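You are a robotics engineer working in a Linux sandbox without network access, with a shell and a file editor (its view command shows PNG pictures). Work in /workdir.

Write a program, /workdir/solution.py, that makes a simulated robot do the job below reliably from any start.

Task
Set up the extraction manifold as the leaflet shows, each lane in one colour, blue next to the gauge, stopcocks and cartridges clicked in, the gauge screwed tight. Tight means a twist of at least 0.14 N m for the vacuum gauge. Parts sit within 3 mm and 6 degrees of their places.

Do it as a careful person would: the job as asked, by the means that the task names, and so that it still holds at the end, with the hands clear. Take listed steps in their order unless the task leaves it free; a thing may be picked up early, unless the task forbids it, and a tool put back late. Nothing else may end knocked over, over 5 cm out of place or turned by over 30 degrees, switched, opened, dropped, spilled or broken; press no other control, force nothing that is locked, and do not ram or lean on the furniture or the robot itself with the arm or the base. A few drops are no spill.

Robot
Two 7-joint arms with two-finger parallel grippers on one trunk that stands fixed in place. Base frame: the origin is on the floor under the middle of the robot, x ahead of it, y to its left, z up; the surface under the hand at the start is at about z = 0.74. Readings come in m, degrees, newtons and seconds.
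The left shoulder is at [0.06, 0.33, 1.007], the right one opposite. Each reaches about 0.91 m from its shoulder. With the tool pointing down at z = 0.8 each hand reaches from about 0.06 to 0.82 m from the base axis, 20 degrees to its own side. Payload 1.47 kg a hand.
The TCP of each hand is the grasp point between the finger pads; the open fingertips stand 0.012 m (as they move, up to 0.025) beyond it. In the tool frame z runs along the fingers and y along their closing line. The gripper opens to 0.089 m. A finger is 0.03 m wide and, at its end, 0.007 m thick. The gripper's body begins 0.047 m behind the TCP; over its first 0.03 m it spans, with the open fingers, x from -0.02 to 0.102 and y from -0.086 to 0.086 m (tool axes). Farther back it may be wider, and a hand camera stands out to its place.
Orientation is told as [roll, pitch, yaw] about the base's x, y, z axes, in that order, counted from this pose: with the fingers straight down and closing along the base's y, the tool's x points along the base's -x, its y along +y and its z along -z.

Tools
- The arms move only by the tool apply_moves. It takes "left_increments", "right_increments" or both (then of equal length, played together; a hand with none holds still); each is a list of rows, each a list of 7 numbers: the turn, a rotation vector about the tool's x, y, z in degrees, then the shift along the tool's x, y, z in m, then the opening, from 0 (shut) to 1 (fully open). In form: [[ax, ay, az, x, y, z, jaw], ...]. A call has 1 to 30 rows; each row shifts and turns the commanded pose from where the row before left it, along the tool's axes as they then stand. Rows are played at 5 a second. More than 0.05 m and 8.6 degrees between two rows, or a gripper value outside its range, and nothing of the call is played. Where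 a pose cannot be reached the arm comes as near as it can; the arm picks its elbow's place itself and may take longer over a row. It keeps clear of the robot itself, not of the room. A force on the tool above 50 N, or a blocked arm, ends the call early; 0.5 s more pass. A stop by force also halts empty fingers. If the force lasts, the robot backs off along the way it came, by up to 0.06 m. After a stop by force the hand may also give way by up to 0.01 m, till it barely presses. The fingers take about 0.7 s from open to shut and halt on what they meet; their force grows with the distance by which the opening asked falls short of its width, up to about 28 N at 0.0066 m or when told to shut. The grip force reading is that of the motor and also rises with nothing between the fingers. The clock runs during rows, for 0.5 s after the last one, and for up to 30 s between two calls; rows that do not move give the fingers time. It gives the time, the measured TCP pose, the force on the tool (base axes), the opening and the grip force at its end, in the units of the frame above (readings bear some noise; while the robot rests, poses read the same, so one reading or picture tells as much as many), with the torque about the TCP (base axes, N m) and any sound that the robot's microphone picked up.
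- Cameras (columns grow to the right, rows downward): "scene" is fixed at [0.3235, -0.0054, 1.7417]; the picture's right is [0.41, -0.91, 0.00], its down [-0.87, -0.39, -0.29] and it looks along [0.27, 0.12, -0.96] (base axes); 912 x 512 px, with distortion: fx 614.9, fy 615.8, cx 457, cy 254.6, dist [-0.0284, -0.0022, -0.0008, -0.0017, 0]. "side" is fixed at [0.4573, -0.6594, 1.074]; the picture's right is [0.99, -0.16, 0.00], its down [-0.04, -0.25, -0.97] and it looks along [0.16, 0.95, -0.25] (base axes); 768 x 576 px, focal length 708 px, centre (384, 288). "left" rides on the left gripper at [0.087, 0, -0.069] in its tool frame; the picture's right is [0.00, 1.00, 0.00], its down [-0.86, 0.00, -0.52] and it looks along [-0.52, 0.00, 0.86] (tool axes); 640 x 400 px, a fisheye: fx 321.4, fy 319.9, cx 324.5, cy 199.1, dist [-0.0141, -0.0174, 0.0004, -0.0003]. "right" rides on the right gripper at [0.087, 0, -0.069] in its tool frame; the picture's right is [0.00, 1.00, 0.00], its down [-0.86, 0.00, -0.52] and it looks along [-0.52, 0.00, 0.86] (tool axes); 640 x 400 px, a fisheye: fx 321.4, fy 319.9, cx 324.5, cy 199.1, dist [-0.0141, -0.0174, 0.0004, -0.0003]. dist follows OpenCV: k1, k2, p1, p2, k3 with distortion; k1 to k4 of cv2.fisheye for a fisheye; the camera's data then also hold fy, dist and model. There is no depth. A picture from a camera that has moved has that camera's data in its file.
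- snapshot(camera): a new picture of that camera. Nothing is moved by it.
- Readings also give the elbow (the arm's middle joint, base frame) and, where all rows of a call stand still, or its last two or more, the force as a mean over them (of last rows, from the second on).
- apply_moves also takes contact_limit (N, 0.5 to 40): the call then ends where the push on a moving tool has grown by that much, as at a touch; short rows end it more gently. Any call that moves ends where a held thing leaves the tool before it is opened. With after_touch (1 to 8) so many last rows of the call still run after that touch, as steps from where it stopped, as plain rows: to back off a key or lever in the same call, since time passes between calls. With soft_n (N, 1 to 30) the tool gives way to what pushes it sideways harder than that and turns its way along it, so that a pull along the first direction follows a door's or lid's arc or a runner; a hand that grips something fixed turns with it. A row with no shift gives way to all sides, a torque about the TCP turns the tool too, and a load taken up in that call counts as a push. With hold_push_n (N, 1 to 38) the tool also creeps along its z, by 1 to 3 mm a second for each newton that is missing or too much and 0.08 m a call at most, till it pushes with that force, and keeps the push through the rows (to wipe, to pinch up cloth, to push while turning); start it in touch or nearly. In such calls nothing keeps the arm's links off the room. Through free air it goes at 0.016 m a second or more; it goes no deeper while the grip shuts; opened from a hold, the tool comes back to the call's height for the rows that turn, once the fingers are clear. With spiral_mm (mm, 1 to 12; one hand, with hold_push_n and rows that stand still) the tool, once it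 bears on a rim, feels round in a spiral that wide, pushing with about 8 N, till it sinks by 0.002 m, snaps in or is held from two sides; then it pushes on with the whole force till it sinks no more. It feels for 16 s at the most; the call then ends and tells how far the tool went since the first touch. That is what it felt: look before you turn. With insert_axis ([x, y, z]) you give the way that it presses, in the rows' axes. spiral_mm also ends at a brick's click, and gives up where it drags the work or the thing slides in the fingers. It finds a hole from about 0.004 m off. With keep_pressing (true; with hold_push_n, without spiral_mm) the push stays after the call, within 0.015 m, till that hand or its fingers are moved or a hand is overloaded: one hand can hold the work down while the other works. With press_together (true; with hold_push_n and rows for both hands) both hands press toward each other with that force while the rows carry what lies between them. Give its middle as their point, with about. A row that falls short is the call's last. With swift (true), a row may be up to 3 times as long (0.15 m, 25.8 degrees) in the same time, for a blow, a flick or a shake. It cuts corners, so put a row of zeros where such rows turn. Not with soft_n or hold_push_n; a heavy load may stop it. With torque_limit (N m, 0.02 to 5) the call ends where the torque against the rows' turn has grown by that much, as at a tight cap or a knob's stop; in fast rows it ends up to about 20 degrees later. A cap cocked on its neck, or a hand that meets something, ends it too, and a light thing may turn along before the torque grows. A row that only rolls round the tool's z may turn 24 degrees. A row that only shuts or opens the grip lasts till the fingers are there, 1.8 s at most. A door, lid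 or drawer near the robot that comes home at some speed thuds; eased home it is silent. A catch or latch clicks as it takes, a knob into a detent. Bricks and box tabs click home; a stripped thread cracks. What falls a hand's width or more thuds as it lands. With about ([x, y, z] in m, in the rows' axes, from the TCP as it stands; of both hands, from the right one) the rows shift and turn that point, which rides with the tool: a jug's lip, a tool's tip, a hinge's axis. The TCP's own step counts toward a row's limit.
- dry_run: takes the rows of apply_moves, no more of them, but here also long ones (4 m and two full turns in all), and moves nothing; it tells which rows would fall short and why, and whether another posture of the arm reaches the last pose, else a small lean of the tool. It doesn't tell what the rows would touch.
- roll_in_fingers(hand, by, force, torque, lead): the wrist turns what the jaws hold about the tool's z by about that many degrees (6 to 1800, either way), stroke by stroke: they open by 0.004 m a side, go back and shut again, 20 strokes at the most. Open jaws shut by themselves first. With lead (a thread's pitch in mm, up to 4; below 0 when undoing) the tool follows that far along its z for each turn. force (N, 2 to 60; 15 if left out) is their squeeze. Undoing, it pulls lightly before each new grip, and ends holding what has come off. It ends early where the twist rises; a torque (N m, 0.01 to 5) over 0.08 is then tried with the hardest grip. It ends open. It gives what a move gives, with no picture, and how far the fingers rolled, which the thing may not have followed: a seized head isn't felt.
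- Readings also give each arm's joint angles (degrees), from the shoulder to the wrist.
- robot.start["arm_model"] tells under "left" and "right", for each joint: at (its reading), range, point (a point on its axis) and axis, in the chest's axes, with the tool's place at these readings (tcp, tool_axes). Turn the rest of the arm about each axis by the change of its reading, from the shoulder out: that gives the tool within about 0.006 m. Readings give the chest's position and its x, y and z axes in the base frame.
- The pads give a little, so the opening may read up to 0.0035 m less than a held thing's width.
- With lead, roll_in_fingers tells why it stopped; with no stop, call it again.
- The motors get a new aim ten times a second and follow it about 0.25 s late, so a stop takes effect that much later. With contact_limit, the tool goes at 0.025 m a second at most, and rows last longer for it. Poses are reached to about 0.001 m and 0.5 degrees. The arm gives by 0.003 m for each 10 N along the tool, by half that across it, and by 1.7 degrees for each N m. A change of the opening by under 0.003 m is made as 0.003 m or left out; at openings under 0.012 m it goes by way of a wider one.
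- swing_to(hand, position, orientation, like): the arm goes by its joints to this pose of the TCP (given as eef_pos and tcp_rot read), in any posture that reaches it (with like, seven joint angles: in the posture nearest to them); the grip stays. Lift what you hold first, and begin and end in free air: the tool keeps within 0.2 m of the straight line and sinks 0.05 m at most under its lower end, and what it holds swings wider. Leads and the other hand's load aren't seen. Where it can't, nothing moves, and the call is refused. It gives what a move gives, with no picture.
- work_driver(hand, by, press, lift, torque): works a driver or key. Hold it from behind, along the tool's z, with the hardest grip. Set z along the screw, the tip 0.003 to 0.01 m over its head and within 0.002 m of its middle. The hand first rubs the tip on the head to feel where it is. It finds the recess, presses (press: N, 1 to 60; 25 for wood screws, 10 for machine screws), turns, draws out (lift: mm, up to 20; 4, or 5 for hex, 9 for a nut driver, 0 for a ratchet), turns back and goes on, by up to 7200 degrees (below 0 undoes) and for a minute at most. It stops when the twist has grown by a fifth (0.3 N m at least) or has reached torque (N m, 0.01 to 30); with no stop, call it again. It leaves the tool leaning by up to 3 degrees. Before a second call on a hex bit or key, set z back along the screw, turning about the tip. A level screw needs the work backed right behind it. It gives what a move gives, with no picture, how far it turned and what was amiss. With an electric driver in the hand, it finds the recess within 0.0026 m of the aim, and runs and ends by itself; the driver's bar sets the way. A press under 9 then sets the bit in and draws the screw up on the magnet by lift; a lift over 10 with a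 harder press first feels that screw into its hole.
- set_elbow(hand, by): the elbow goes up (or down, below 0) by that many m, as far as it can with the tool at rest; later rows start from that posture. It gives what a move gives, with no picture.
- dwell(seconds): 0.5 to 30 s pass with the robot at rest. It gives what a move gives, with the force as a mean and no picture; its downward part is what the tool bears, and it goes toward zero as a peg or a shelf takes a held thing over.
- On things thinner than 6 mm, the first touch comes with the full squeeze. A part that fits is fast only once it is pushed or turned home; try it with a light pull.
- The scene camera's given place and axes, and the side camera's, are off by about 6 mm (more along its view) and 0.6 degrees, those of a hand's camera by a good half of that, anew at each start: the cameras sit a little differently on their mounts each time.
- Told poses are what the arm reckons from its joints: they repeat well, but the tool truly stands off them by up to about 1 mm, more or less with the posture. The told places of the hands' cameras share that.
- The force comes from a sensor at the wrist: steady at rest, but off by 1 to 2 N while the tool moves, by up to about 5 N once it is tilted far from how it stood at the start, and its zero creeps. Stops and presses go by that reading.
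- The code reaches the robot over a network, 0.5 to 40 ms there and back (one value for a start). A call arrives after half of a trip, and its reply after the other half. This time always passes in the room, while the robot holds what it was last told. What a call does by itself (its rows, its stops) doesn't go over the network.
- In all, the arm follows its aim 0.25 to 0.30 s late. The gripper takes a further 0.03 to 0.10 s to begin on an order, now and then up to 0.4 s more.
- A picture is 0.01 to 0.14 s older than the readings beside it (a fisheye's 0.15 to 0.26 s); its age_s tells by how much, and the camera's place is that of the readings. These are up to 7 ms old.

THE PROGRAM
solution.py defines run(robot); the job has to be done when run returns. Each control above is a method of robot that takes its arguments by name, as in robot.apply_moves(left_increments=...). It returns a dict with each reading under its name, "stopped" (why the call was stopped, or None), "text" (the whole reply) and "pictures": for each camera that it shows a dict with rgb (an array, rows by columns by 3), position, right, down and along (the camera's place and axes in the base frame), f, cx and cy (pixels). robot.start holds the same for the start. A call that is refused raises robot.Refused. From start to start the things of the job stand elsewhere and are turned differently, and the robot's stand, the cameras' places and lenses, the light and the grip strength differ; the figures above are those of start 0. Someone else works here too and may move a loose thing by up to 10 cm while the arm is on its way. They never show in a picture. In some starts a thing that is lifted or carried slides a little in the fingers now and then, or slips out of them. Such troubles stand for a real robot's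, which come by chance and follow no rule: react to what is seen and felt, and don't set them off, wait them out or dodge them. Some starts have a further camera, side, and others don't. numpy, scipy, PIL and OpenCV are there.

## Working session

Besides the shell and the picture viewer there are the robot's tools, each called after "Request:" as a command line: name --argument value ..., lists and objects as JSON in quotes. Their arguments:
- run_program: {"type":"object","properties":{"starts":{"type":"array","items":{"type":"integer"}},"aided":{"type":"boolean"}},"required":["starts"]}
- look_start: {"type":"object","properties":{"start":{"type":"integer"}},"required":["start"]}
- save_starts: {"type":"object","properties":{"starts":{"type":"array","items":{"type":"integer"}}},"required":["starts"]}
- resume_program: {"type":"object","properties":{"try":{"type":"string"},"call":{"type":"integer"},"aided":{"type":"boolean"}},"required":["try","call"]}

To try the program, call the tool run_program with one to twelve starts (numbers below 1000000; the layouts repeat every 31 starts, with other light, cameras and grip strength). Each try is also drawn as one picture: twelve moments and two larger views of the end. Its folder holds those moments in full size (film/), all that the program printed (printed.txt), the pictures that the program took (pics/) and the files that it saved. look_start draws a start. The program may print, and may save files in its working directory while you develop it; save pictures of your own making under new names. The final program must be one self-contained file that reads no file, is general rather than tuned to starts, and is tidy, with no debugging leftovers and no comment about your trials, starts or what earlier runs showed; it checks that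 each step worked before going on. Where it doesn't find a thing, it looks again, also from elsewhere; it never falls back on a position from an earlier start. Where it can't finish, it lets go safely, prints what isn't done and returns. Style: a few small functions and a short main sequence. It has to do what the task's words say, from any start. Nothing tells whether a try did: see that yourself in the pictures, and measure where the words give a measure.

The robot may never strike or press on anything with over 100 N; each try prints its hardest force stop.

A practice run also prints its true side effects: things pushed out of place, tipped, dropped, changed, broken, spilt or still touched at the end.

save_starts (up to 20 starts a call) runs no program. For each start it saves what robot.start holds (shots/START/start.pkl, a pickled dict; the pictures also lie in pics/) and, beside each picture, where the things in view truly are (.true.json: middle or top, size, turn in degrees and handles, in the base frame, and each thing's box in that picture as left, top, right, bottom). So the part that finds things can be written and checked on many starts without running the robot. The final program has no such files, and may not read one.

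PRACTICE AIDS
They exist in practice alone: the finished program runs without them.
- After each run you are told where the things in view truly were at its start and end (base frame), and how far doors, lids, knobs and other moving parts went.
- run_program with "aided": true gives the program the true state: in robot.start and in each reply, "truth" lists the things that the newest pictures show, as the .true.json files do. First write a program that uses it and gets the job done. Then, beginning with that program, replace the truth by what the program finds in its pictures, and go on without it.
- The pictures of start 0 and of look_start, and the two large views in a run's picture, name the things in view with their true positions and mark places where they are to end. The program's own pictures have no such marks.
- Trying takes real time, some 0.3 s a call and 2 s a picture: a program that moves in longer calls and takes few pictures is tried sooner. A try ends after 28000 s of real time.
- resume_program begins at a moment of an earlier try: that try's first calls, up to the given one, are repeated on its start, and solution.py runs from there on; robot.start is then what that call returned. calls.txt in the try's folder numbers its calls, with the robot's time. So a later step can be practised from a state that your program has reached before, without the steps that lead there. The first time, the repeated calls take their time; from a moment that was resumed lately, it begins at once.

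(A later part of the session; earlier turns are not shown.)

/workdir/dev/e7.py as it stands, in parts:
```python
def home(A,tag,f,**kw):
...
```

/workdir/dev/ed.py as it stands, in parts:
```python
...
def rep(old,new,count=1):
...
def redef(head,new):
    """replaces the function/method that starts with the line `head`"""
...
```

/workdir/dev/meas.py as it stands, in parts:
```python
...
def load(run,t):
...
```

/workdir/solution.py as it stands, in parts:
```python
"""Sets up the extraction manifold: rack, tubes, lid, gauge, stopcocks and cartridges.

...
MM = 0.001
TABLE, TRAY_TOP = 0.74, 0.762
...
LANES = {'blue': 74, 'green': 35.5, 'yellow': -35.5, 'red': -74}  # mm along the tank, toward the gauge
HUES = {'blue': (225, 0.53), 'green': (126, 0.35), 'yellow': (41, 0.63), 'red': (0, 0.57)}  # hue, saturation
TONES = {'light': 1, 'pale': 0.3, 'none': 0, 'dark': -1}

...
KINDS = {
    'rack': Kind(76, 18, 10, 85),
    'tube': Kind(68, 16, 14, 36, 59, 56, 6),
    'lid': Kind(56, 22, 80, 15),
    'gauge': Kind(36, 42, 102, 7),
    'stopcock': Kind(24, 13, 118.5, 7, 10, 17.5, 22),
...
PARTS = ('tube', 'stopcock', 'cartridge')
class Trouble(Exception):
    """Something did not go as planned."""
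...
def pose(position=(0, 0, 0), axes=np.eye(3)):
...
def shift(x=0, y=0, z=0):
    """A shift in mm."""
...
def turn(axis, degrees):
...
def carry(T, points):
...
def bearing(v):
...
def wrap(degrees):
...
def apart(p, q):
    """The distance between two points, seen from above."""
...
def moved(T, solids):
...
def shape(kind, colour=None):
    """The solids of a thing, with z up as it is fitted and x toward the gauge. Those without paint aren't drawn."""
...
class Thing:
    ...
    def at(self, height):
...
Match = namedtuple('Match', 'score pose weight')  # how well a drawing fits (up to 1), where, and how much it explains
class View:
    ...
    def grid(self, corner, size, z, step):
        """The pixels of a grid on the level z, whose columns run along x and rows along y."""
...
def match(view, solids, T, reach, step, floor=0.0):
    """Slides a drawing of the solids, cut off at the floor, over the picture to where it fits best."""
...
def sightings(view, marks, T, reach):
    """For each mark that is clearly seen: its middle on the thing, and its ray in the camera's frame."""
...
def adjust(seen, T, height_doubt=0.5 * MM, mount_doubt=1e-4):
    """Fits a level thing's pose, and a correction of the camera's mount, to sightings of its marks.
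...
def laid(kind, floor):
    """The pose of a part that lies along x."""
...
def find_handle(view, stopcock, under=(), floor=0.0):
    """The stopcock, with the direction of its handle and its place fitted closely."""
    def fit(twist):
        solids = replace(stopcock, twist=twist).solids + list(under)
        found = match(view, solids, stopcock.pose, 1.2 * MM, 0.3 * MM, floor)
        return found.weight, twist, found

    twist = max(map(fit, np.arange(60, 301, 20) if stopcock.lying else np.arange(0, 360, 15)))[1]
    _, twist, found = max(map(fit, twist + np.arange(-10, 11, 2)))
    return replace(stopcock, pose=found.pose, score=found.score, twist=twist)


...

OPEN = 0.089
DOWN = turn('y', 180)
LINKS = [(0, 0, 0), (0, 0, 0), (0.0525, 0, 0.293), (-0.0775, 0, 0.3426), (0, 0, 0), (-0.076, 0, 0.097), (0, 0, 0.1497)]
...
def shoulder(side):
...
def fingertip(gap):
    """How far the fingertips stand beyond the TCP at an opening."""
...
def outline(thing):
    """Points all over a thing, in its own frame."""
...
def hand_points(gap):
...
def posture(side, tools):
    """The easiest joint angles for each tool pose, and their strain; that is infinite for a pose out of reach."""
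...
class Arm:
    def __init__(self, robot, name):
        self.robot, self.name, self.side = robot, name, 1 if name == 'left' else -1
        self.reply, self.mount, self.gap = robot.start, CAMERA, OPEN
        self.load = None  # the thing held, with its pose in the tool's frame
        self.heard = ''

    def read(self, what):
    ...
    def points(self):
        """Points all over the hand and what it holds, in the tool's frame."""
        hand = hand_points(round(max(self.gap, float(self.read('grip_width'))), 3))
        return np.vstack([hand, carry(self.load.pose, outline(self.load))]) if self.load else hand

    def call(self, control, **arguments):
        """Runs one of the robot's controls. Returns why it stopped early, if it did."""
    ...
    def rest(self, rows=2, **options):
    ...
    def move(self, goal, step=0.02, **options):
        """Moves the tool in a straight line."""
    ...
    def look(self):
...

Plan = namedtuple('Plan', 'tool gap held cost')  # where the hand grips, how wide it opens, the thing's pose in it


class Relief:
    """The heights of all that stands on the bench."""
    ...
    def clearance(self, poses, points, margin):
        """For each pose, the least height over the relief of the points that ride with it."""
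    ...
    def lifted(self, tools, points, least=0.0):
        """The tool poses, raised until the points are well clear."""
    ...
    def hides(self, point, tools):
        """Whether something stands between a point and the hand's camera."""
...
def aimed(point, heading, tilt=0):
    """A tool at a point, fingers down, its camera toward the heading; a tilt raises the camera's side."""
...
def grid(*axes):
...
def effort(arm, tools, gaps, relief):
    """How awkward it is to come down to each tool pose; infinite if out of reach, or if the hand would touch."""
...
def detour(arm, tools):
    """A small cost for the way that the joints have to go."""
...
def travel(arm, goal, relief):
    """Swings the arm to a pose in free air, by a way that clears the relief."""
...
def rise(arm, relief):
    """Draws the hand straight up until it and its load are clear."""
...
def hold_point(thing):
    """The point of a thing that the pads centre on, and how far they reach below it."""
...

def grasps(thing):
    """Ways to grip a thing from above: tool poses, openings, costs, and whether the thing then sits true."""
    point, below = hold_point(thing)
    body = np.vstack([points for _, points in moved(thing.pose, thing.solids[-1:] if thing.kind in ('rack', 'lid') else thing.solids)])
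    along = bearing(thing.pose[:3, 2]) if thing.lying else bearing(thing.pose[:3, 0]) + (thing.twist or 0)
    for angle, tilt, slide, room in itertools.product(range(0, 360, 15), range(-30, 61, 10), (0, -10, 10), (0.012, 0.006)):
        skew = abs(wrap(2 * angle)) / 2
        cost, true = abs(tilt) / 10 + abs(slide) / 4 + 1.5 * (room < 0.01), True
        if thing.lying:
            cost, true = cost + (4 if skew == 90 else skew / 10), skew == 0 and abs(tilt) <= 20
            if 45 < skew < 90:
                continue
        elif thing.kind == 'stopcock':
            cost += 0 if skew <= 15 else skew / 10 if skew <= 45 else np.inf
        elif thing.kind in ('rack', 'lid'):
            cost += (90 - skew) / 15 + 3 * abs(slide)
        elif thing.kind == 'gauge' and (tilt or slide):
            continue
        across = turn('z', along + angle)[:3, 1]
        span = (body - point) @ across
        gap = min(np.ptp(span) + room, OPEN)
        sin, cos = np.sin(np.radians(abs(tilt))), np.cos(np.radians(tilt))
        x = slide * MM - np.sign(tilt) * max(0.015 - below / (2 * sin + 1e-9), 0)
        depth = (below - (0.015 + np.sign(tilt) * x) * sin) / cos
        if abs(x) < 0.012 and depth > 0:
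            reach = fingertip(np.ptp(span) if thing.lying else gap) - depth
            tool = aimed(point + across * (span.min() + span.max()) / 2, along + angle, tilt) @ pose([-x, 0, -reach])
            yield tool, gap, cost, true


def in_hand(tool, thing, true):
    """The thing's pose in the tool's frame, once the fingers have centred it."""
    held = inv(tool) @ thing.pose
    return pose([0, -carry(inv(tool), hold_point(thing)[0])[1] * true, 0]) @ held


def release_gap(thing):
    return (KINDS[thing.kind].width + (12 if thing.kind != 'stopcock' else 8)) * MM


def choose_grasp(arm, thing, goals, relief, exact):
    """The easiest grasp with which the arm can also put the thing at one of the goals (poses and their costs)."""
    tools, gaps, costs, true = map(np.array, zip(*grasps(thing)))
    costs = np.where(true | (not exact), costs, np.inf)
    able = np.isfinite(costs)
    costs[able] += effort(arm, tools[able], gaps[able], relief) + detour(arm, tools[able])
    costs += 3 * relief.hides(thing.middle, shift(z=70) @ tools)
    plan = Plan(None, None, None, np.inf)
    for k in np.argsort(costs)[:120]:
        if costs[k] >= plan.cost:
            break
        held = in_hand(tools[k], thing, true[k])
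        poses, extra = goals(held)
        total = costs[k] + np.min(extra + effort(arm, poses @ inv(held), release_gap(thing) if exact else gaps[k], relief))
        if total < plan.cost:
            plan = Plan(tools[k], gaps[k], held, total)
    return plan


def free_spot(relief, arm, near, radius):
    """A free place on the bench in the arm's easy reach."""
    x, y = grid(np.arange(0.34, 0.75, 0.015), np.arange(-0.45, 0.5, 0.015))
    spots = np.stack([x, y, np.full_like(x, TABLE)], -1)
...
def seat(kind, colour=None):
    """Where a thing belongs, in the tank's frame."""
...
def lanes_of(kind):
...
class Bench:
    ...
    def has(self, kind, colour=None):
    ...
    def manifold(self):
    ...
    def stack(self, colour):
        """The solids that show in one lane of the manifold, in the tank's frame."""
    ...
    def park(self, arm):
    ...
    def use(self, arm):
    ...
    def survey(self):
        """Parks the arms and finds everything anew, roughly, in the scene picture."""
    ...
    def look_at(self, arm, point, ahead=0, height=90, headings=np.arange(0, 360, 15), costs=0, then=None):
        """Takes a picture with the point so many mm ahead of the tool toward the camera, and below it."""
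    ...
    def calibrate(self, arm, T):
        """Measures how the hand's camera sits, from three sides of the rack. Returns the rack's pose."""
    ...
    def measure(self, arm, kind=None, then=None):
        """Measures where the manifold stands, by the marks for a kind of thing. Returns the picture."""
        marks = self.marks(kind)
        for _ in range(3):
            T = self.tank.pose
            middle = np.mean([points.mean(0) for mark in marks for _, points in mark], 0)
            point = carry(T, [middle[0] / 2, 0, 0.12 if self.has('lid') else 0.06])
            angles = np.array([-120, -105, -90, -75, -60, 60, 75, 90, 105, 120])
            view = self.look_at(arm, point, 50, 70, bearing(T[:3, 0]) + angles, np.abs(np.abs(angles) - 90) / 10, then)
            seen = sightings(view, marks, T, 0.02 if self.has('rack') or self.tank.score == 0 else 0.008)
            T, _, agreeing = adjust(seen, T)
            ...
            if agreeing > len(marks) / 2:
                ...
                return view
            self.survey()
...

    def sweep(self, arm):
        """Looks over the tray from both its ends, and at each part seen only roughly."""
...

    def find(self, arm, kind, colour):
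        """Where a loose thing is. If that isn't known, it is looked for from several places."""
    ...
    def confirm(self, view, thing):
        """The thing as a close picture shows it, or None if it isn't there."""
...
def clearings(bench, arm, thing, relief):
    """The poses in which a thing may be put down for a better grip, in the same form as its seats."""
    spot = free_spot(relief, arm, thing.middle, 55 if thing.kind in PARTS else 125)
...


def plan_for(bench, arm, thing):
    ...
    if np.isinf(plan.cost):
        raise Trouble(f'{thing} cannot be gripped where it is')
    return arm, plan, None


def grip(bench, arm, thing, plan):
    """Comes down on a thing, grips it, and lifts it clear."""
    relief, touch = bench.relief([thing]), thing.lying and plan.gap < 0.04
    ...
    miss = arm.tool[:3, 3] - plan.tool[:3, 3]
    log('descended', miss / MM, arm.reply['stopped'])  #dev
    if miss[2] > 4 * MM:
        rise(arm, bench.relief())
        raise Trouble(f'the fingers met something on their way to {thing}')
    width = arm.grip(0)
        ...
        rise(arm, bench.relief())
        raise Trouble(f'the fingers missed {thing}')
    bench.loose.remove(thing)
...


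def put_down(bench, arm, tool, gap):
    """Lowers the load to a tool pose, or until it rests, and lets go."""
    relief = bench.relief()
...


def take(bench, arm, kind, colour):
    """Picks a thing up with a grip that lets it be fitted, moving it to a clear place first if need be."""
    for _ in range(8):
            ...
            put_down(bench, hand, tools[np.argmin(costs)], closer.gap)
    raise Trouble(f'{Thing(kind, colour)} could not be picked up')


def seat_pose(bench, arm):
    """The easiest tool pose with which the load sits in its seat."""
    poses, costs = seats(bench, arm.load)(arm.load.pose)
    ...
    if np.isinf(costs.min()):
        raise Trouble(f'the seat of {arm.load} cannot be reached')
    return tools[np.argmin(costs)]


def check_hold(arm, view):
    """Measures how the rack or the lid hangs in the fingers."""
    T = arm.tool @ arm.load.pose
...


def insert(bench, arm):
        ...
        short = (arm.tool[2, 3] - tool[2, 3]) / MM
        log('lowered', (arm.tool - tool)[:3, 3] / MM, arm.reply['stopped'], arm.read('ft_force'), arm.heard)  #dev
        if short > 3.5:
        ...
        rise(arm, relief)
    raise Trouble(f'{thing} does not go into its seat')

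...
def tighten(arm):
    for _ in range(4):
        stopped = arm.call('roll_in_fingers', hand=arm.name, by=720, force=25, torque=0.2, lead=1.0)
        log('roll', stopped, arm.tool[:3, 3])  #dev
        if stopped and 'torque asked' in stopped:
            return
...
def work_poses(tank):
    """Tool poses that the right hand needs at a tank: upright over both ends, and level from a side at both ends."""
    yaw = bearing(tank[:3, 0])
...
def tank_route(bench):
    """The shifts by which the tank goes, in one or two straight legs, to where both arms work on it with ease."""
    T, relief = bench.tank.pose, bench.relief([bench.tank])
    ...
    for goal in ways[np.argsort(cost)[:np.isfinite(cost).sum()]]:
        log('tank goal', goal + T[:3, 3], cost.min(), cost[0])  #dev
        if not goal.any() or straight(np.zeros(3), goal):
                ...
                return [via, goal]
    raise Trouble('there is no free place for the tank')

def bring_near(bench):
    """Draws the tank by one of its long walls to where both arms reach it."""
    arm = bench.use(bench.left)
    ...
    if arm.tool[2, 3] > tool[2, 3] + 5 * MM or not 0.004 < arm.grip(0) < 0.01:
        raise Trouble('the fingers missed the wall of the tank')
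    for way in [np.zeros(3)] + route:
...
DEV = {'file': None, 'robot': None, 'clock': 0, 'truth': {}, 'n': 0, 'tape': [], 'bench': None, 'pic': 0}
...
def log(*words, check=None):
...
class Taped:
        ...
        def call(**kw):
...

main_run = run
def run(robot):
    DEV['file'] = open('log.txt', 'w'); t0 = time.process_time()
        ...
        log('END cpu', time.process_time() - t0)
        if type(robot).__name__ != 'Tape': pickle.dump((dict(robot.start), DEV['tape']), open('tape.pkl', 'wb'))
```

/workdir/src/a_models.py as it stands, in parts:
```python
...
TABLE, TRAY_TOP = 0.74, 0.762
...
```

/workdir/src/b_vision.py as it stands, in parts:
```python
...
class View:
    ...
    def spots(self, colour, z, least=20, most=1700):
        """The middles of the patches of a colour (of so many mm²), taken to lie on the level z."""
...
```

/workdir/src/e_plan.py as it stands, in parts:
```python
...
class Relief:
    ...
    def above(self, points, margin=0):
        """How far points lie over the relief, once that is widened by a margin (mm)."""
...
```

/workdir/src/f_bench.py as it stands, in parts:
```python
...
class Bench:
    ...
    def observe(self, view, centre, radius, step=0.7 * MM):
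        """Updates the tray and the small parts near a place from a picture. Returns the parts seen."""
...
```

View /workdir/runs/012_start0/film.png

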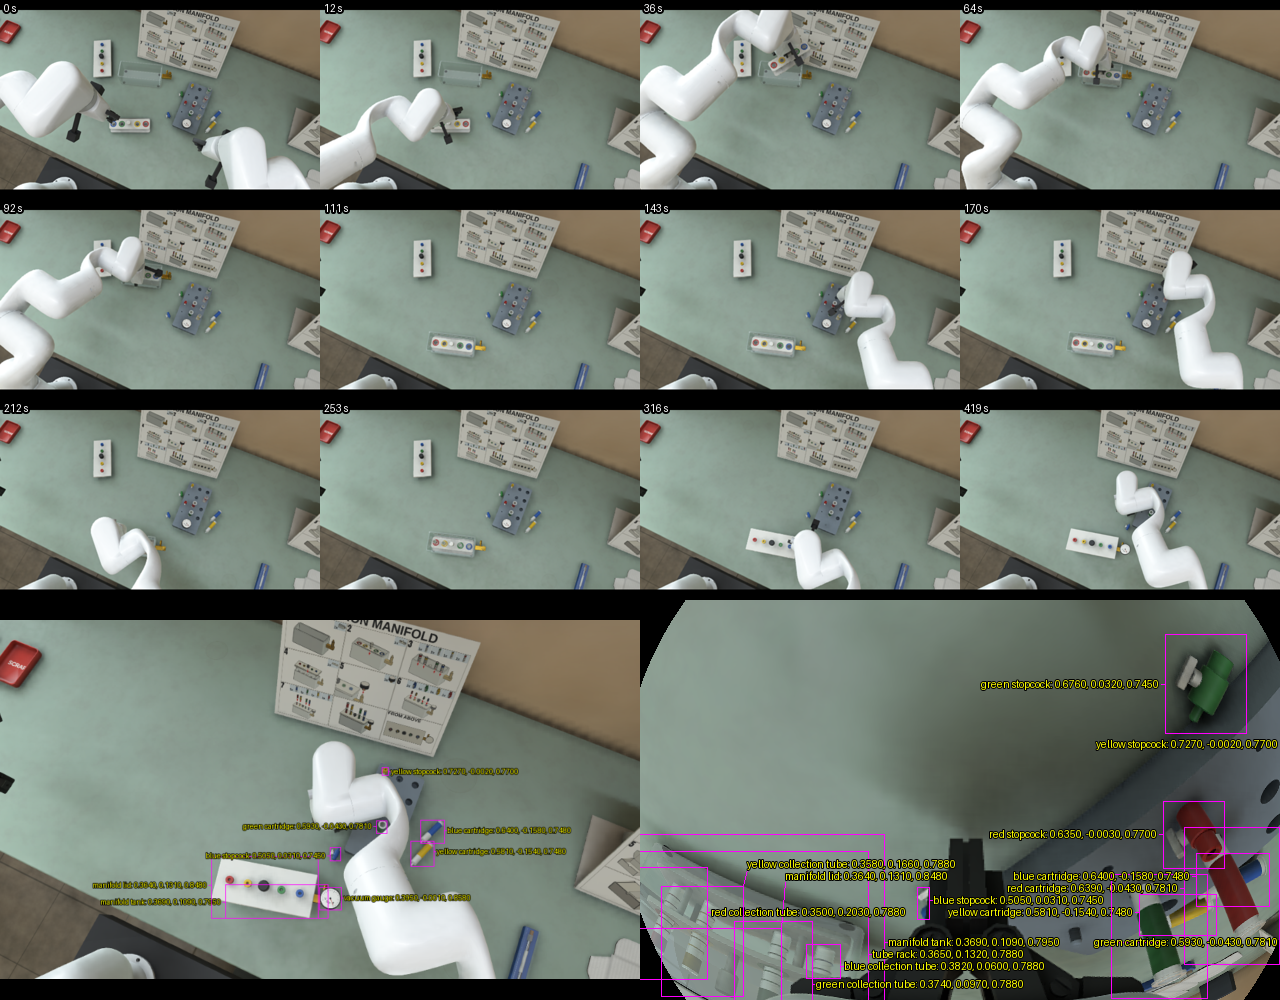

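```bash
cd /workdir; python3 - <<'E'
import sys; sys.path.insert(0,'dev')
from ed import *
rep("""Plan = namedtuple('Plan', 'tool gap held cost')  # where the hand grips, how wide it opens, the thing's pose in it
""","""Plan = namedtuple('Plan', 'tool width gap cost')  # where the hand grips, what width it meets, how wide it opens
""")
redef("def grasps(",'''
def grasps(thing, exact):
    """Ways to grip a thing from above; the exact ones leave no doubt about how it then sits in the fingers."""
    point, below = hold_point(thing)
    gripped = thing.solids[-1:] if thing.kind in ('rack', 'lid') else thing.solids
    body = np.vstack([points for _, points in moved(thing.pose, gripped)])
    along = bearing(thing.pose[:3, 2]) if thing.lying else bearing(thing.pose[:3, 0]) + (thing.twist or 0)
    for angle, tilt, slide in itertools.product(range(0, 360, 15), range(-30, 61, 10), (0, -10, 10)):
        skew = abs(wrap(2 * angle)) / 2
        cost, true = abs(tilt) / 10 + abs(slide) / 4, True
        if thing.lying:
            true = skew == 0 and abs(tilt) <= (0 if thing.kind == 'stopcock' else 20) and not slide
            cost += 4 if skew == 90 else np.inf if skew > 45 else skew / 10 + 3 * (thing.kind == 'stopcock' and tilt != 0)
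        elif thing.kind == 'stopcock':
            true, cost = skew <= 15, cost + (0 if skew <= 15 else skew / 10)
        elif thing.kind in ('rack', 'lid'):
            cost += (90 - skew) / 15 + 3 * abs(slide)
        elif thing.kind == 'gauge':
            true = not (tilt or slide)
        across = turn('z', along + angle)[:3, 1]
        span = (body - point) @ across
        sin, cos = np.sin(np.radians(abs(tilt))), np.cos(np.radians(tilt))
        x = slide * MM - np.sign(tilt) * max(0.015 - below / (2 * sin + 1e-9), 0)
        depth = (below - (0.015 + np.sign(tilt) * x) * sin) / cos
        if abs(x) < 0.012 and depth > 0 and (true or not exact) and np.isfinite(cost):
            middle, width = point + across * (span.min() + span.max()) / 2, np.ptp(span)
            tool = aimed(middle, along + angle, tilt) @ pose([-x, 0, depth - fingertip(width)])
            yield Plan(tool, width, min(width + 0.012, OPEN), cost)
            yield Plan(tool, width, min(width + 0.006, OPEN), cost + 1.5)
''')
redef("def in_hand(","")
redef("def release_gap(","")
redef("def choose_grasp(",'''
def choose_grasp(arm, thing, goals, relief, exact):
    """The easiest grasp with which the arm can also put the thing at one of its goals."""
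    tools, widths, gaps, costs = map(np.array, zip(*grasps(thing, exact)))
    costs += effort(arm, tools, gaps, relief) + detour(arm, tools) + 3 * relief.hides(thing.middle, shift(z=70) @ tools)
    plan = Plan(None, None, None, np.inf)
    for k in np.argsort(costs)[:120]:
        if costs[k] >= plan.cost:
            break
        total = costs[k] + placing(arm, inv(tools[k]) @ thing.pose, widths[k], goals, relief)[1]
        if total < plan.cost:
            plan = Plan(tools[k], widths[k], gaps[k], total)
    return plan


def placing(arm, held, width, goals, relief):
    """The easiest tool pose with which a held thing is at one of its goals (poses and costs), and its cost."""
    poses, costs = goals
    tools = poses @ inv(held)
    costs = costs + effort(arm, tools, width + RELEASE, relief) + detour(arm, tools) / 2
    return tools[np.argmin(costs)], costs.min()
''')
rep("OPEN = 0.089\n","OPEN, RELEASE = 0.089, 0.007  # the widest opening; how far the fingers open to let go\n")
rep("""        self.load = None  # the thing held, with its pose in the tool's frame
""","""        self.load = None  # the thing held, with its pose in the tool's frame
        self.taken = None  # the plan by which it was gripped
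""")
rep("np.arange(60, 301, 20) if stopcock.lying else np.arange(0, 360, 15)))[1]\n    _, twist, found = max(map(fit, twist + np.arange(-10, 11, 2)))",
    "(80, 180, 280) if stopcock.lying else np.arange(0, 360, 15)))[1]\n    _, twist, found = max(map(fit, [twist] if stopcock.lying else twist + np.arange(-10, 11, 2)))")
rep("0.02 if self.has('rack') or self.tank.score == 0 else 0.008","0.02")
rep("""    def sweep(self, arm):""","""    def inspect(self, arm, thing, facing=(-90, 90)):
        \"\"\"Looks at a thing's seat from a side, and notes whether it is there. Returns the picture and its pose, if so.\"\"\"
        place = replace(thing, pose=seat(thing.kind, thing.colour), twist=None)
        self.fitted = [t for t in self.fitted if (t.kind, t.colour) != (thing.kind, thing.colour)]
        bare = self.stack(thing.colour) if thing.colour else []
        self.fitted.append(place)
        angle, side = grid(np.arange(-30, 31, 15), facing)
        top = carry(self.tank.pose, place.at(KINDS[thing.kind].top - 12))
        view = self.look_at(arm, top, 0, 65, bearing(self.tank.pose[:3, 0]) + side + angle, np.abs(angle) / 15)
        there, empty = (match(view, solids, self.tank.pose, 0.012, 0.6 * MM) if solids else Match(0, None, 0)
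                        for solids in (bare + moved(place.pose, place.solids), bare))
        log('inspect', thing, there.score, there.weight, empty.score, empty.weight, (there.pose - self.tank.pose)[:3, 3] / MM, check=replace(place, pose=there.pose @ place.pose))  #dev
        if there.score > 0.4 and there.weight > empty.weight:
            self.tank.pose = there.pose
            return view
        self.fitted.pop()

    def sweep(self, arm):""")
E
cat > src/g_task.py <<'E'


# ---------------------------------------------------------------- picking up and putting down

def seats(bench, thing):
    """The poses in which a thing may be fitted, and their costs."""
    spins = np.zeros(1) if thing.kind in ('rack', 'lid') else np.arange(0, 360, 10)
    costs = 0 if thing.twist is None else np.abs(wrap(spins + thing.twist - HANDLES)) / 60
    return bench.tank.pose @ seat(thing.kind, thing.colour) @ turn('z', spins), costs


def clearings(bench, arm, thing, relief):
    """The poses in which a thing may be put down on a free part of the bench for a better grip, and their costs."""
    spot = free_spot(relief, arm, thing.middle, 55 if thing.kind in PARTS else 125)
    yaws = np.arange(0, 360, 20)
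    if thing.kind not in PARTS:
        return pose(spot) @ turn('z', yaws), 0
    yaw, roll = grid(yaws, [0] if thing.lying else np.arange(0, 360, 15))
    lying = pose([*spot[:2], 0]) @ turn('z', yaw) @ laid(thing.kind, TABLE) @ shift(z=-KINDS[thing.kind].top / 2)
    return lying @ turn('z', roll), np.abs(wrap(yaw - bearing(spot - shoulder(bench.right.side)))) / 40


def plan_for(bench, arm, thing):
    """An arm and a grasp for a thing. If no grasp lets it be fitted, also the clear places to which it is to go."""
    relief = bench.relief([thing])
    plan = choose_grasp(arm, thing, seats(bench, thing), relief, True)
    if plan.cost > 16 and thing.kind != 'gauge':
        for helper in sorted((bench.left, bench.right), key=lambda other: other is not arm):
            goals = clearings(bench, helper, thing, relief)
            aside = choose_grasp(helper, thing, goals, relief, False)
            if aside.cost < plan.cost - 4:
                return helper, aside, goals
    if np.isinf(plan.cost):
        raise Trouble(f'{thing} cannot be gripped where it is')
    return arm, plan, None


def grip(bench, arm, thing, plan):
    """Comes down on a thing, grips it, and lifts it clear."""
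    relief, touch = bench.relief([thing]), thing.lying and plan.gap < 0.04
    arm.gap = plan.gap
    arm.move(pose([0, 0, arm.tool[2, 3] - plan.tool[2, 3]]) @ plan.tool)
    arm.move(shift(z=-2 if touch else 0.5) @ plan.tool, step=0.005, contact_limit=2.5 if touch else 4)
    log('descended', (arm.tool - plan.tool)[:3, 3] / MM, arm.reply['stopped'])  #dev
    if arm.tool[2, 3] > plan.tool[2, 3] + 3 * MM:
        raise Trouble(f'the fingers met something on their way to {thing}')
    if arm.grip(0) < (KINDS[thing.kind].width - 4.5) * MM:
        raise Trouble(f'the fingers missed {thing}')
    log('gripped', thing, float(arm.read('grip_width')), plan.width, plan.gap)  #dev
    bench.loose.remove(thing)
    held = inv(arm.tool) @ thing.pose
    held[1, 3] = (inv(plan.tool) @ thing.pose)[1, 3]  # the fingers centre it
    arm.load, arm.taken = replace(thing, pose=held), plan
    rise(arm, relief)
    if thing.kind == 'stopcock' and thing.lying and arm.read('grip_width') < 0.016 < plan.width:
        held[1, 3], arm.load.twist = 0, 180  # the squeeze has rolled its handle upward
        arm.taken = plan._replace(width=0.013)
    log('lifted', float(arm.read('grip_width')), check=replace(arm.load, pose=arm.tool @ held))  #dev


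def put_down(bench, arm, tool):
    """Lowers the load to a tool pose, or until it rests, and lets go."""
    relief = bench.relief()
    travel(arm, relief.lifted(tool[None], arm.points)[0], relief)
    arm.move(shift(z=-3) @ tool, step=0.005, contact_limit=3)
    bench.loose.append(replace(arm.load, pose=tool @ arm.load.pose))
    log('put down', (arm.tool - tool)[:3, 3] / MM, check=bench.loose[-1])  #dev
    let_go(bench, arm)


def let_go(bench, arm):
    """Opens the fingers a little and draws the hand up."""
    if arm.gap == 0:
        width = max(arm.read('grip_width') + MM, arm.taken.width if arm.load else 0.013)
        arm.load = None
        arm.grip(width + RELEASE)
    rise(arm, bench.relief())


def take(bench, arm, kind, colour):
    """Picks a thing up with a grip that lets it be fitted, moving it to a clear place first if need be."""
    for _ in range(8):
        thing = bench.find(arm, kind, colour)
        hand, plan, goals = plan_for(bench, arm, thing)
        relief = bench.relief()
        bench.use(hand).gap = plan.gap
        travel(hand, relief.lifted(plan.tool[None], hand_points(round(plan.gap, 3)), 0.05)[0], relief)
        hidden = bench.relief([thing]).hides(thing.middle, hand.tool[None])[0]
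        seen = bench.confirm(hand.look(), thing)
        log('hover', thing, plan.cost, hidden, seen and (seen.score, (seen.middle - thing.middle) / MM, seen.twist), check=seen)  #dev
        if hidden and not seen:
            bench.loose.append(seen := thing)
        if not seen:
            continue
        mover, closer, goals = plan_for(bench, arm, seen)
        way = inv(plan.tool) @ closer.tool
        log('plan', mover.name, closer.cost, 'aside' if goals else 'direct', closer.gap, closer.tool[:3, 0].round(1), closer.tool[:3, 2].round(1))  #dev
        if mover is hand and norm(way[:3, 3]) < 0.025 and np.trace(way[:3, :3]) > 2.7:
            grip(bench, hand, seen, closer)
            if not goals:
                return
            put_down(bench, hand, placing(hand, hand.load.pose, closer.width, goals, bench.relief())[0])
    raise Trouble(f'{Thing(kind, colour)} could not be picked up')


# ---------------------------------------------------------------- fitting

def seat_pose(bench, arm):
    """The easiest tool pose with which the load sits in its seat."""
    tool, cost = placing(arm, arm.load.pose, arm.taken.width, seats(bench, arm.load), bench.relief())
    if np.isinf(cost):
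        raise Trouble(f'the seat of {arm.load} cannot be reached')
    return tool


def check_hold(arm, view):
    """Measures how the rack or the lid hangs in the fingers."""
    T = arm.tool @ arm.load.pose
    T, _, agreeing = adjust(sightings(view, lanes_of(arm.load.kind), T, 0.015), T, 5 * MM)
    log('in hand', agreeing, (inv(arm.load.pose) @ inv(arm.tool) @ T)[:3, 3] / MM, wrap(bearing(T[:3, 0]) - bearing((arm.tool @ arm.load.pose)[:3, 0])))  #dev
    if agreeing > 2:
        arm.load.pose = inv(arm.tool) @ T


def lower(arm, tool, entry):
    """Lowers the load into its seat with a light push, feeling for the hole if it meets the rim. True if it is in."""
    def is_in():
        log('  lower', (arm.tool - tool)[:3, 3] / MM, arm.reply['stopped'], arm.read('ft_force'), arm.heard, check=replace(arm.load, pose=tool @ arm.load.pose))  #dev
        return 'snap' in arm.heard or arm.tool[2, 3] < tool[2, 3] + entry / 2 * MM

    arm.rest(1)
    arm.move(shift(z=entry + 7) @ tool, step=0.005, contact_limit=4)
    for force in (4, 9):
        arm.move(shift(z=-6) @ tool, step=0.002 if entry < 20 else 0.004, contact_limit=force)
        if is_in():
            return True
    arm.rest(hold_push_n=8, spiral_mm=4, insert_axis=(-arm.tool[2, :3]).tolist())
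    return is_in()


def insert(bench, arm):
    """Carries the load to the manifold and sets it into its seat."""
    thing, arm.heard = arm.load, ''
    for _ in range(2):
        view = bench.measure(arm, thing.kind, posture(arm.side, seat_pose(bench, arm)[None])[0][0])
        if thing.kind in ('rack', 'lid'):
            check_hold(arm, view)
        tool, relief = seat_pose(bench, arm), bench.relief()
        travel(arm, relief.lifted(tool[None], arm.points)[0], relief)
        if lower(arm, tool, KINDS[thing.kind].entry):
            return
        rise(arm, relief)
    raise Trouble(f'{thing} does not go into its seat')


def click(arm):
    """Presses the gripped part home. Returns whether it was heard to click."""
    for force in (24, 32):
        if 'snap' not in arm.heard:
            arm.move(shift(z=-force / 2) @ arm.tool, step=0.001, contact_limit=force)
            log('press', arm.tool[:3, 3], arm.reply['stopped'], arm.read('ft_force'), arm.heard)  #dev
    return 'snap' in arm.heard


def regrip(bench, arm, depth, headings, spins=0, costs=0):
    """Grips the thing that was fitted last from above, so that it can be turned by a spin. Returns which way it took."""
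    thing = bench.manifold()[-1]
    width = KINDS[thing.kind].width * MM
    gap = width + RELEASE + 0.004 * (thing.kind == 'cartridge')
    start = aimed(thing.at(KINDS[thing.kind].top - depth + fingertip(width) / MM), headings)
    end = start @ turn('z', -spins)
    relief = Relief(bench.backdrop, bench.manifold()[:-1])
    winding = np.abs(posture(arm.side, end)[0] - posture(arm.side, start)[0]).max(-1) > np.abs(spins) + 20
    k = np.argmin(costs + effort(arm, start, gap, relief) + effort(arm, end, gap, relief) + 50 * winding + detour(arm, start))
    arm.gap = gap
    travel(arm, shift(z=depth + 20) @ start[k], bench.relief())
    arm.rest(1)
    arm.move(start[k], step=0.005, contact_limit=4)
    if arm.tool[2, 3] > start[k, 2, 3] + 4 * MM or not -0.003 < arm.grip(0) - width < 0.005:
        raise Trouble(f'the fingers missed {thing}')
    return k


def turn_handle(bench, arm, thing):
    """Turns a stopcock that rests in its port till its handle points to the front. Ends with it gripped."""
    for _ in range(6):
        view = bench.inspect(arm, thing, [thing.twist])
        if not view:
            raise Trouble(f'{thing} does not stand in its port')
        yaw, under = bearing(bench.tank.pose[:3, 0]), moved(inv(seat('stopcock', thing.colour)), bench.stack(thing.colour)[:1])
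        seen = find_handle(view, bench.manifold()[-1], under)
        log('handle', thing.twist, seen.twist, seen.score, check=seen)  #dev
        thing.twist = seen.twist
        if abs(wrap(yaw + thing.twist - bearing(arm.tool[:3, 0]))) > 50:
            continue
        off = wrap(HANDLES - thing.twist)
        skew, spin = grid([0, -10, 10, 180], np.array([off, off / 2]))
        k = regrip(bench, arm, 16, yaw + thing.twist + skew, spin, np.minimum(np.abs(skew), 10) / 10 + 20 * (spin != off))
        log('turn', skew[k], spin[k], float(arm.read('grip_width')), check=seen)  #dev
        if abs(spin[k]) > 1.5:
            arm.move(arm.tool @ turn('z', -spin[k]))
            thing.twist += spin[k]
        if abs(off) < 30 and spin[k] == off:
            return
        let_go(bench, arm)
    raise Trouble(f'the handle of {thing} could not be turned')


def tighten(arm):
    """Screws the gripped gauge on. Returns whether it got tight."""
    arm.load, arm.gap = None, 0.05
    for _ in range(4):
        stopped = arm.call('roll_in_fingers', hand=arm.name, by=720, force=25, torque=0.2, lead=1.0)
        log('roll', stopped, arm.tool[:3, 3])  #dev
        if stopped:
            return 'torque asked' in stopped


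def fasten(bench, arm, thing):
    """Screws or clicks a thing home that rests in its seat, and lets go of it."""
    if thing.kind == 'stopcock':
        let_go(bench, arm)
        turn_handle(bench, arm, thing)
    elif thing.kind in ('gauge', 'cartridge') and not arm.load:
        regrip(bench, arm, 16, np.arange(0, 360, 15))
    fast = tighten(arm) if thing.kind == 'gauge' else click(arm) if thing.kind in ('stopcock', 'cartridge') else True
    let_go(bench, arm)
    if not fast:
        raise Trouble(f'{thing} does not hold fast')


def fit(bench, thing, again):
    """Fetches a thing, fits it, and looks whether it is in place."""
    arm = bench.use(bench.left if thing.kind in ('rack', 'lid') else bench.right)
    if not (again and bench.inspect(arm, thing)):
        take(bench, arm, thing.kind, thing.colour)
        insert(bench, arm)
        bench.fitted.append(replace(thing, pose=seat(thing.kind, thing.colour), twist=None))
        if thing.kind == 'stopcock':
            thing.twist = bearing((inv(bench.tank.pose) @ arm.tool @ arm.load.pose)[:3, 0]) + (arm.load.twist or 0)
    fasten(bench, arm, thing)
    if not bench.inspect(arm, thing, [HANDLES] if thing.kind == 'stopcock' else (-90, 90)):
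        raise Trouble(f'{thing} is not in its place')
    log('FITTED', thing, check=replace(bench.manifold()[-1], twist=HANDLES if thing.kind == 'stopcock' else None))  #dev


# ---------------------------------------------------------------- moving the tank

def work_poses(tank):
    """Tool poses that the right hand needs at a tank: upright over both ends, and level from a side at both ends."""
    yaw = bearing(tank[:3, 0])
    upright = [[aimed(carry(tank, [x, 0, 0.17]), yaw + angle) for angle in range(0, 360, 90)] for x in (-0.074, 0.137)]
    level = [[aimed(carry(tank, [x, 0, 0.136]), yaw + angle, 90) @ shift(z=-19) for angle in (-100, -80, 80, 100)]
             for x in (-0.074, 0.074)]
    return np.array(upright + level)


def tank_route(bench):
    """The shifts by which the tank goes, in one or two straight legs, to where both arms work on it with ease."""
    T, relief = bench.tank.pose, bench.relief([bench.tank])
    x, y = grid(np.arange(-0.45, 0.1, 0.015), np.arange(-0.3, 0.3, 0.015))
    ways = np.stack([x, y, 0 * x], -1)
    ways = ways[T[0, 3] + x > 0.36]
    body = outline(bench.tank)

    def free(shifts, margin):
        return relief.clearance(pose(shifts) @ T, body, margin) > 0

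    def straight(a, b):
        line = np.linspace(a, b, 25)
        return np.all(free(line, 6) | (norm(line, axis=-1) < 0.012))

    ways = np.vstack([np.zeros(3), ways[free(ways, 9)]])
    tools = pose(ways)[:, None, None] @ work_poses(T)
    cost = effort(bench.right, tools.reshape(-1, 4, 4), 0.026, relief).reshape(tools.shape[:3]).min(-1).sum(-1)
    reach = [apart(ways + T[:3, 3], shoulder(side)) for side in (-1, 1)]
    cost += 30 * np.maximum(reach[0] - 0.56, 0) + 60 * np.maximum(reach[1] - 0.6, 0) + 2 * ~free(ways, 30)
    cost += 3 * norm(ways, axis=-1) + 3 * np.any(ways, axis=-1)
    starts = [way for way in ways[1::5] if straight(np.zeros(3), way)]
    for goal in ways[np.argsort(cost)[:np.isfinite(cost).sum()]]:
        if not goal.any() or straight(np.zeros(3), goal):
            log('tank goal', goal + T[:3, 3], cost.min(), cost[0])  #dev
            return [goal] * bool(goal.any())
        for via in sorted(starts, key=lambda via: norm(via) + norm(goal - via))[:40]:
            if straight(via, goal):
                log('tank goal via', via + T[:3, 3], goal + T[:3, 3], cost.min(), cost[0])  #dev
                return [via, goal]
    raise Trouble('there is no free place for the tank')


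def bring_near(bench, thing, again):
    """Draws the tank by one of its long walls to where both arms reach it."""
    arm = bench.use(bench.left)
    bench.measure(arm)
    route = tank_route(bench)
    if not route:
        return
    T, relief, gap = bench.tank.pose, bench.relief(), 0.019
    side, heading, tilt = grid([-1, 1], [0, 180], [-20, -10, 0, 10, 20])
    walls = carry(T, np.outer(side, [0, 0.0386, 0]) + [0, 0, 0.085])
    tools = aimed(walls, bearing(T[:3, 0]) + heading, tilt) @ shift(z=-8)
    cost = effort(arm, tools, gap, relief) + sum(posture(arm.side, pose(way) @ tools)[1] for way in route)
    cost += np.abs(tilt) / 5 + detour(arm, tools) - 3 * side * (T[:3, 1] @ route[0]) / norm(route[0])
    tool, arm.gap = tools[np.argmin(cost)], gap
    travel(arm, relief.lifted(tool[None], arm.points)[0], relief)
    arm.rest(1)
    arm.move(tool, step=0.005, contact_limit=4)
    if arm.tool[2, 3] > tool[2, 3] + 5 * MM or not 0.004 < arm.grip(0) < 0.01:
        raise Trouble('the fingers missed the wall of the tank')
    start = arm.tool
    arm.move(shift(z=5) @ start)  # this takes most of the weight off its feet
    for a, b in itertools.pairwise([np.zeros(3)] + route):
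        arm.move(pose(b - a) @ arm.tool, step=0.012)
        log('drag', (arm.tool - pose(b) @ start)[:3, 3] / MM, arm.read('ft_force'), arm.read('grip_width'), arm.reply['stopped'])  #dev
    arm.move(shift(z=-5) @ arm.tool, step=0.002)
    bench.tank.pose = pose((arm.tool - start)[:3, 3] * [1, 1, 0]) @ T
    let_go(bench, arm)
    bench.measure(arm)


# ---------------------------------------------------------------- the job

def get_bearings(bench, thing, again):
    """Finds everything, and measures how the left hand's camera and the scene camera sit."""
    bench.survey()
    rack = bench.find(bench.left, 'rack', None)
    T = bench.calibrate(bench.left, rack.pose)
    bench.survey()
    if apart(bench.find(bench.left, 'rack', None).middle, rack.middle) > 3 * MM:
        raise Trouble('the rack has been moved meanwhile')
    bench.scene_error = (rack.pose - T)[:3, 3] * [1, 1, 0]
    for known in (bench.tank, bench.tray, *bench.loose):
        known.pose = pose(-bench.scene_error) @ known.pose


def find_small_parts(bench, thing, again):
    """Measures how the right hand's camera sits, and looks over the tray with it."""
    bench.calibrate(bench.use(bench.right), bench.tank.pose @ seat('rack'))
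    bench.sweep(bench.right)


def make_safe(bench):
    """Puts down what the hands hold, lets go, and takes the arms out of the way."""
    for arm in (bench.left, bench.right):
        if arm.load:
            rise(arm, bench.relief())
            tool, cost = arm.taken.tool, np.inf
            if arm.load.kind in PARTS:
                lying = replace(arm.load, pose=tool @ arm.load.pose)
                goals = clearings(bench, arm, lying, bench.relief())
                aside, cost = placing(arm, arm.load.pose, arm.taken.width, goals, bench.relief())
            put_down(bench, arm, aside if cost < 12 else tool)
        let_go(bench, arm)
        bench.park(arm)


def persist(bench, step, thing):
    """Runs a step. After trouble it makes all safe, looks at the bench anew, and tries again."""
    for attempt in range(6):
        try:
            if attempt:
                make_safe(bench)
                bench.survey()
            return step(bench, thing, attempt > 0)
        except Trouble as trouble:
            print(f'Trouble: {trouble}.')
            log('TROUBLE', trouble)  #dev
    raise Trouble(f'gave up on {thing}')


def job():
    def each(kind):
        return [(fit, Thing(kind, colour, twist=HANDLES if kind == 'stopcock' else None)) for colour in LANES]

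    return [(get_bearings, 'finding the things'), (fit, Thing('rack')), (bring_near, 'moving the tank'),
            (find_small_parts, 'finding the small parts'), *each('tube'), (fit, Thing('lid')), (fit, Thing('gauge')),
            *each('stopcock'), *each('cartridge')]


def run(robot):
    bench, steps = Bench(robot), job()
    try:
        while steps:
            checkpoint(bench, steps)  #dev
            persist(bench, *steps[0])
            steps.pop(0)
        print('The manifold is set up.')
    except Trouble as trouble:
        print(f'Stopped: {trouble}. Not fitted:', ', '.join(str(thing) for step, thing in steps if step is fit))
    try:
        make_safe(bench)
    except Trouble as trouble:
        print(f'The arms stay where they are: {trouble}.')
E
python3 - <<'E'
import sys; sys.path.insert(0,'dev')
from ed import *
rep("TONES = {","HANDLES = -90  # where the stopcocks' handles are to point, in the tank's frame\nTONES = {")
rep("main_run = run\n",'''def checkpoint(bench, steps):
    if DEV.get('state'):
        import zlib, base64
        s = pickle.loads(zlib.decompress(base64.b64decode(DEV.pop('state'))))
        bench.tank, bench.tray = Thing('tank', None, s['tank']), Thing('tray', None, s['tray'])
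        bench.loose, bench.fitted = [Thing(**t) for t in s['loose']], [Thing(**t) for t in s['fitted']]
        bench.scene_error, bench.backdrop = s['err'], s['backdrop']
        (bench.left.mount, bench.right.mount), (bench.left.gap, bench.right.gap) = s['mounts'], s['gaps']
        del steps[:len(steps) - s.get('left', 8)]; DEV['n'] = s.get('n', 189); DEV['resumed'] = s
    elif bench.tank and type(bench.robot._r).__name__ != 'Tape':
        b = bench
        pickle.dump(dict(tank=b.tank.pose, tray=b.tray.pose, loose=[vars(t) for t in b.loose], fitted=[vars(t) for t in b.fitted], err=b.scene_error,
                         mounts=(b.left.mount, b.right.mount), gaps=(b.left.gap, b.right.gap), backdrop=b.backdrop, left=len(steps), n=DEV['n']), open(f"state_{DEV['n']}.pkl", 'wb'))
    log('=====', steps[0][1])
    if len(steps) <= DEV.get('stop', 0): raise SystemError('dev stop')

main_run = run
''')
rep("pickle.dump((dict(robot.start), DEV['tape']), open('tape.pkl', 'wb'))","pickle.dump((dict(robot.start), DEV['tape']), open('tape.pkl', 'wb')); pickle.dump(DEV.get('resumed'), open('resumed.pkl', 'wb'))")
E
python3 dev/build.py resume 012_start0 189; python3 -m pyflakes solution.py 2>/dev/null | head
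```

```text
1447 lines
```

Request:
resume_program --try "012_start0" --call 189 --aided true

```text
start 0: the program ran to its end; ended at 408 s after 0 calls; force stops 0; side effects: none; picture: runs/014_start0/film.png
truly, at the start (base frame, m): manifold tank middle [0.683, 0.221, 0.795], turned -73.0 degrees; tube rack middle [0.44, 0.191, 0.778], turned 114.0 degrees; manifold lid middle [0.688, 0.467, 0.768], turned 28.0 degrees; red collection tube middle [0.685, -0.082, 0.78], turned 90.0 degrees; yellow collection tube middle [0.593, -0.083, 0.78], turned 90.0 degrees; green collection tube middle [0.731, -0.082, 0.78], turned 90.0 degrees; blue collection tube middle [0.639, -0.083, 0.78], turned 90.0 degrees; red stopcock middle [0.635, -0.003, 0.77], turned -90.0 degrees; red cartridge middle [0.639, -0.043, 0.781], turned 90.0 degrees; yellow stopcock middle [0.727, -0.002, 0.77], turned -90.0 degrees; yellow cartridge middle [0.581, -0.154, 0.748], turned 67.0 degrees; green stopcock middle [0.676, 0.032, 0.745], turned 114.0 degrees; green cartridge middle [0.593, -0.043, 0.781], turned 90.0 degrees; blue stopcock middle [0.553, 0.049, 0.745], turned 129.0 degrees; blue cartridge middle [0.64, -0.158, 0.748], turned -104.0 degrees; vacuum gauge middle [0.543, -0.044, 0.78], turned -90.0 degrees
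truly, at the end (base frame, m): manifold tank middle [0.369, 0.109, 0.795], turned -77.0 degrees; tube rack middle [0.365, 0.132, 0.788], turned -77.0 degrees; manifold lid middle [0.364, 0.131, 0.848], turned -77.0 degrees; red collection tube middle [0.35, 0.203, 0.788], turned -43.0 degrees; yellow collection tube middle [0.358, 0.166, 0.788], turned 126.0 degrees; green collection tube middle [0.374, 0.097, 0.788], turned 27.0 degrees; blue collection tube middle [0.382, 0.06, 0.788], turned -139.0 degrees; red stopcock middle [0.635, -0.003, 0.77], turned -90.0 degrees; red cartridge middle [0.639, -0.043, 0.781], turned 90.0 degrees; yellow stopcock middle [0.727, -0.002, 0.77], turned -90.0 degrees; yellow cartridge middle [0.581, -0.154, 0.748], turned 67.0 degrees; green stopcock middle [0.676, 0.032, 0.745], turned 114.0 degrees; green cartridge middle [0.593, -0.043, 0.781], turned 90.0 degrees; blue stopcock middle [0.553, 0.049, 0.745], turned 129.0 degrees; blue cartridge middle [0.64, -0.158, 0.748], turned -104.0 degrees; vacuum gauge middle [0.395, -0.001, 0.858], turned -96.0 degrees
CRASH AttributeError("'NoneType' object has no attribute 'spots'")
```

```bash
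cd /workdir; python3 - <<'E'
import sys; sys.path.insert(0,'dev')
from ed import *
redef("    def find(self",'''
    def find(self, arm, kind, colour):
        """Where a loose thing is. If that isn't known, it is looked for from several places."""
        if not self.known(kind, colour):
            self.survey()
        if not self.known(kind, colour) and kind in PARTS:
            self.sweep(arm)
            corners = [carry(self.tray.pose, [x, y, 0.04]) for x in (-0.06, 0.06) for y in (-0.06, 0.06)]
            for point in self.scene.spots(colour, TRAY_TOP, 8) + corners:
                in_reach = Relief(self.backdrop, []).above(point) > 0 and apart(point, shoulder(arm.side)) < 0.9
                if in_reach and not self.known(kind, colour):
                    self.observe(self.look_at(arm, point), point, 0.1)
        if not self.known(kind, colour):
            raise Trouble(f'{Thing(kind, colour)} is not to be found')
        return self.known(kind, colour)
''')
E
python3 dev/build.py resume 012_start0 189
```

```text
1447 lines
```

Request:
resume_program --try "012_start0" --call 189 --aided true

```text
start 0: the program ran to its end; ended at 613 s after 152 calls; force stops 0; side effects: none; picture: runs/015_start0/film.png
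truly, at the start (base frame, m): manifold tank middle [0.683, 0.221, 0.795], turned -73.0 degrees; tube rack middle [0.44, 0.191, 0.778], turned 114.0 degrees; manifold lid middle [0.688, 0.467, 0.768], turned 28.0 degrees; red collection tube middle [0.685, -0.082, 0.78], turned 90.0 degrees; yellow collection tube middle [0.593, -0.083, 0.78], turned 90.0 degrees; green collection tube middle [0.731, -0.082, 0.78], turned 90.0 degrees; blue collection tube middle [0.639, -0.083, 0.78], turned 90.0 degrees; red stopcock middle [0.635, -0.003, 0.77], turned -90.0 degrees; red cartridge middle [0.639, -0.043, 0.781], turned 90.0 degrees; yellow stopcock middle [0.727, -0.002, 0.77], turned -90.0 degrees; yellow cartridge middle [0.581, -0.154, 0.748], turned 67.0 degrees; green stopcock middle [0.676, 0.032, 0.745], turned 114.0 degrees; green cartridge middle [0.593, -0.043, 0.781], turned 90.0 degrees; blue stopcock middle [0.553, 0.049, 0.745], turned 129.0 degrees; blue cartridge middle [0.64, -0.158, 0.748], turned -104.0 degrees; vacuum gauge middle [0.543, -0.044, 0.78], turned -90.0 degrees
truly, at the end (base frame, m): manifold tank middle [0.369, 0.109, 0.795], turned -77.0 degrees; tube rack middle [0.365, 0.132, 0.788], turned -77.0 degrees; manifold lid middle [0.365, 0.132, 0.848], turned -77.0 degrees; green collection tube middle [0.374, 0.097, 0.788], turned 27.0 degrees; blue collection tube middle [0.382, 0.06, 0.788], turned -139.0 degrees; red stopcock middle [0.635, -0.003, 0.77], turned -90.0 degrees; red cartridge middle [0.639, -0.043, 0.781], turned 90.0 degrees; yellow stopcock middle [0.727, -0.002, 0.77], turned -90.0 degrees; yellow cartridge middle [0.581, -0.154, 0.748], turned 67.0 degrees; green stopcock middle [0.501, 0.076, 0.745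], turned 130.0 degrees; green cartridge middle [0.593, -0.043, 0.781], turned 90.0 degrees; blue stopcock middle [0.378, 0.06, 0.867], turned -74.0 degrees; blue cartridge middle [0.64, -0.158, 0.748], turned -104.0 degrees; vacuum gauge middle [0.395, -0.001, 0.858], turned -96.0 degrees; white mailer middle [0.338, -0.72, 0.741], turned -90.0 degrees; white mailer left outer wall middle [0.338, -0.59, 0.741], turned to -0.0 degrees (shut 90.0, open 0.0)
truly, parts that move: white mailer left lid wing turns from 90 (shut) to 0 (open) degrees: 0 at the start, 0 to 0 on the way, 0 at the end; white mailer lid turns from 90 (shut) to 0 (open) degrees: -0 at the start, -0 to -0 on the way, -0 at the end; white mailer left outer wall turns from 90 (shut) to 0 (open) degrees: -0 at the start, -0 to -0 on the way, -0 at the end
Trouble: the green stopcock could not be picked up.
Trouble: the tank or the tray is not to be seen.
Trouble: the tank or the tray is not to be seen.
Trouble: the tank or the tray is not to be seen.
Trouble: the tank or the tray is not to be seen.
Trouble: the tank or the tray is not to be seen.
Stopped: gave up on the green stopcock. Not fitted: the green stopcock, the yellow stopcock, the red stopcock, the blue cartridge, the green cartridge, the yellow cartridge, the red cartridge
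```

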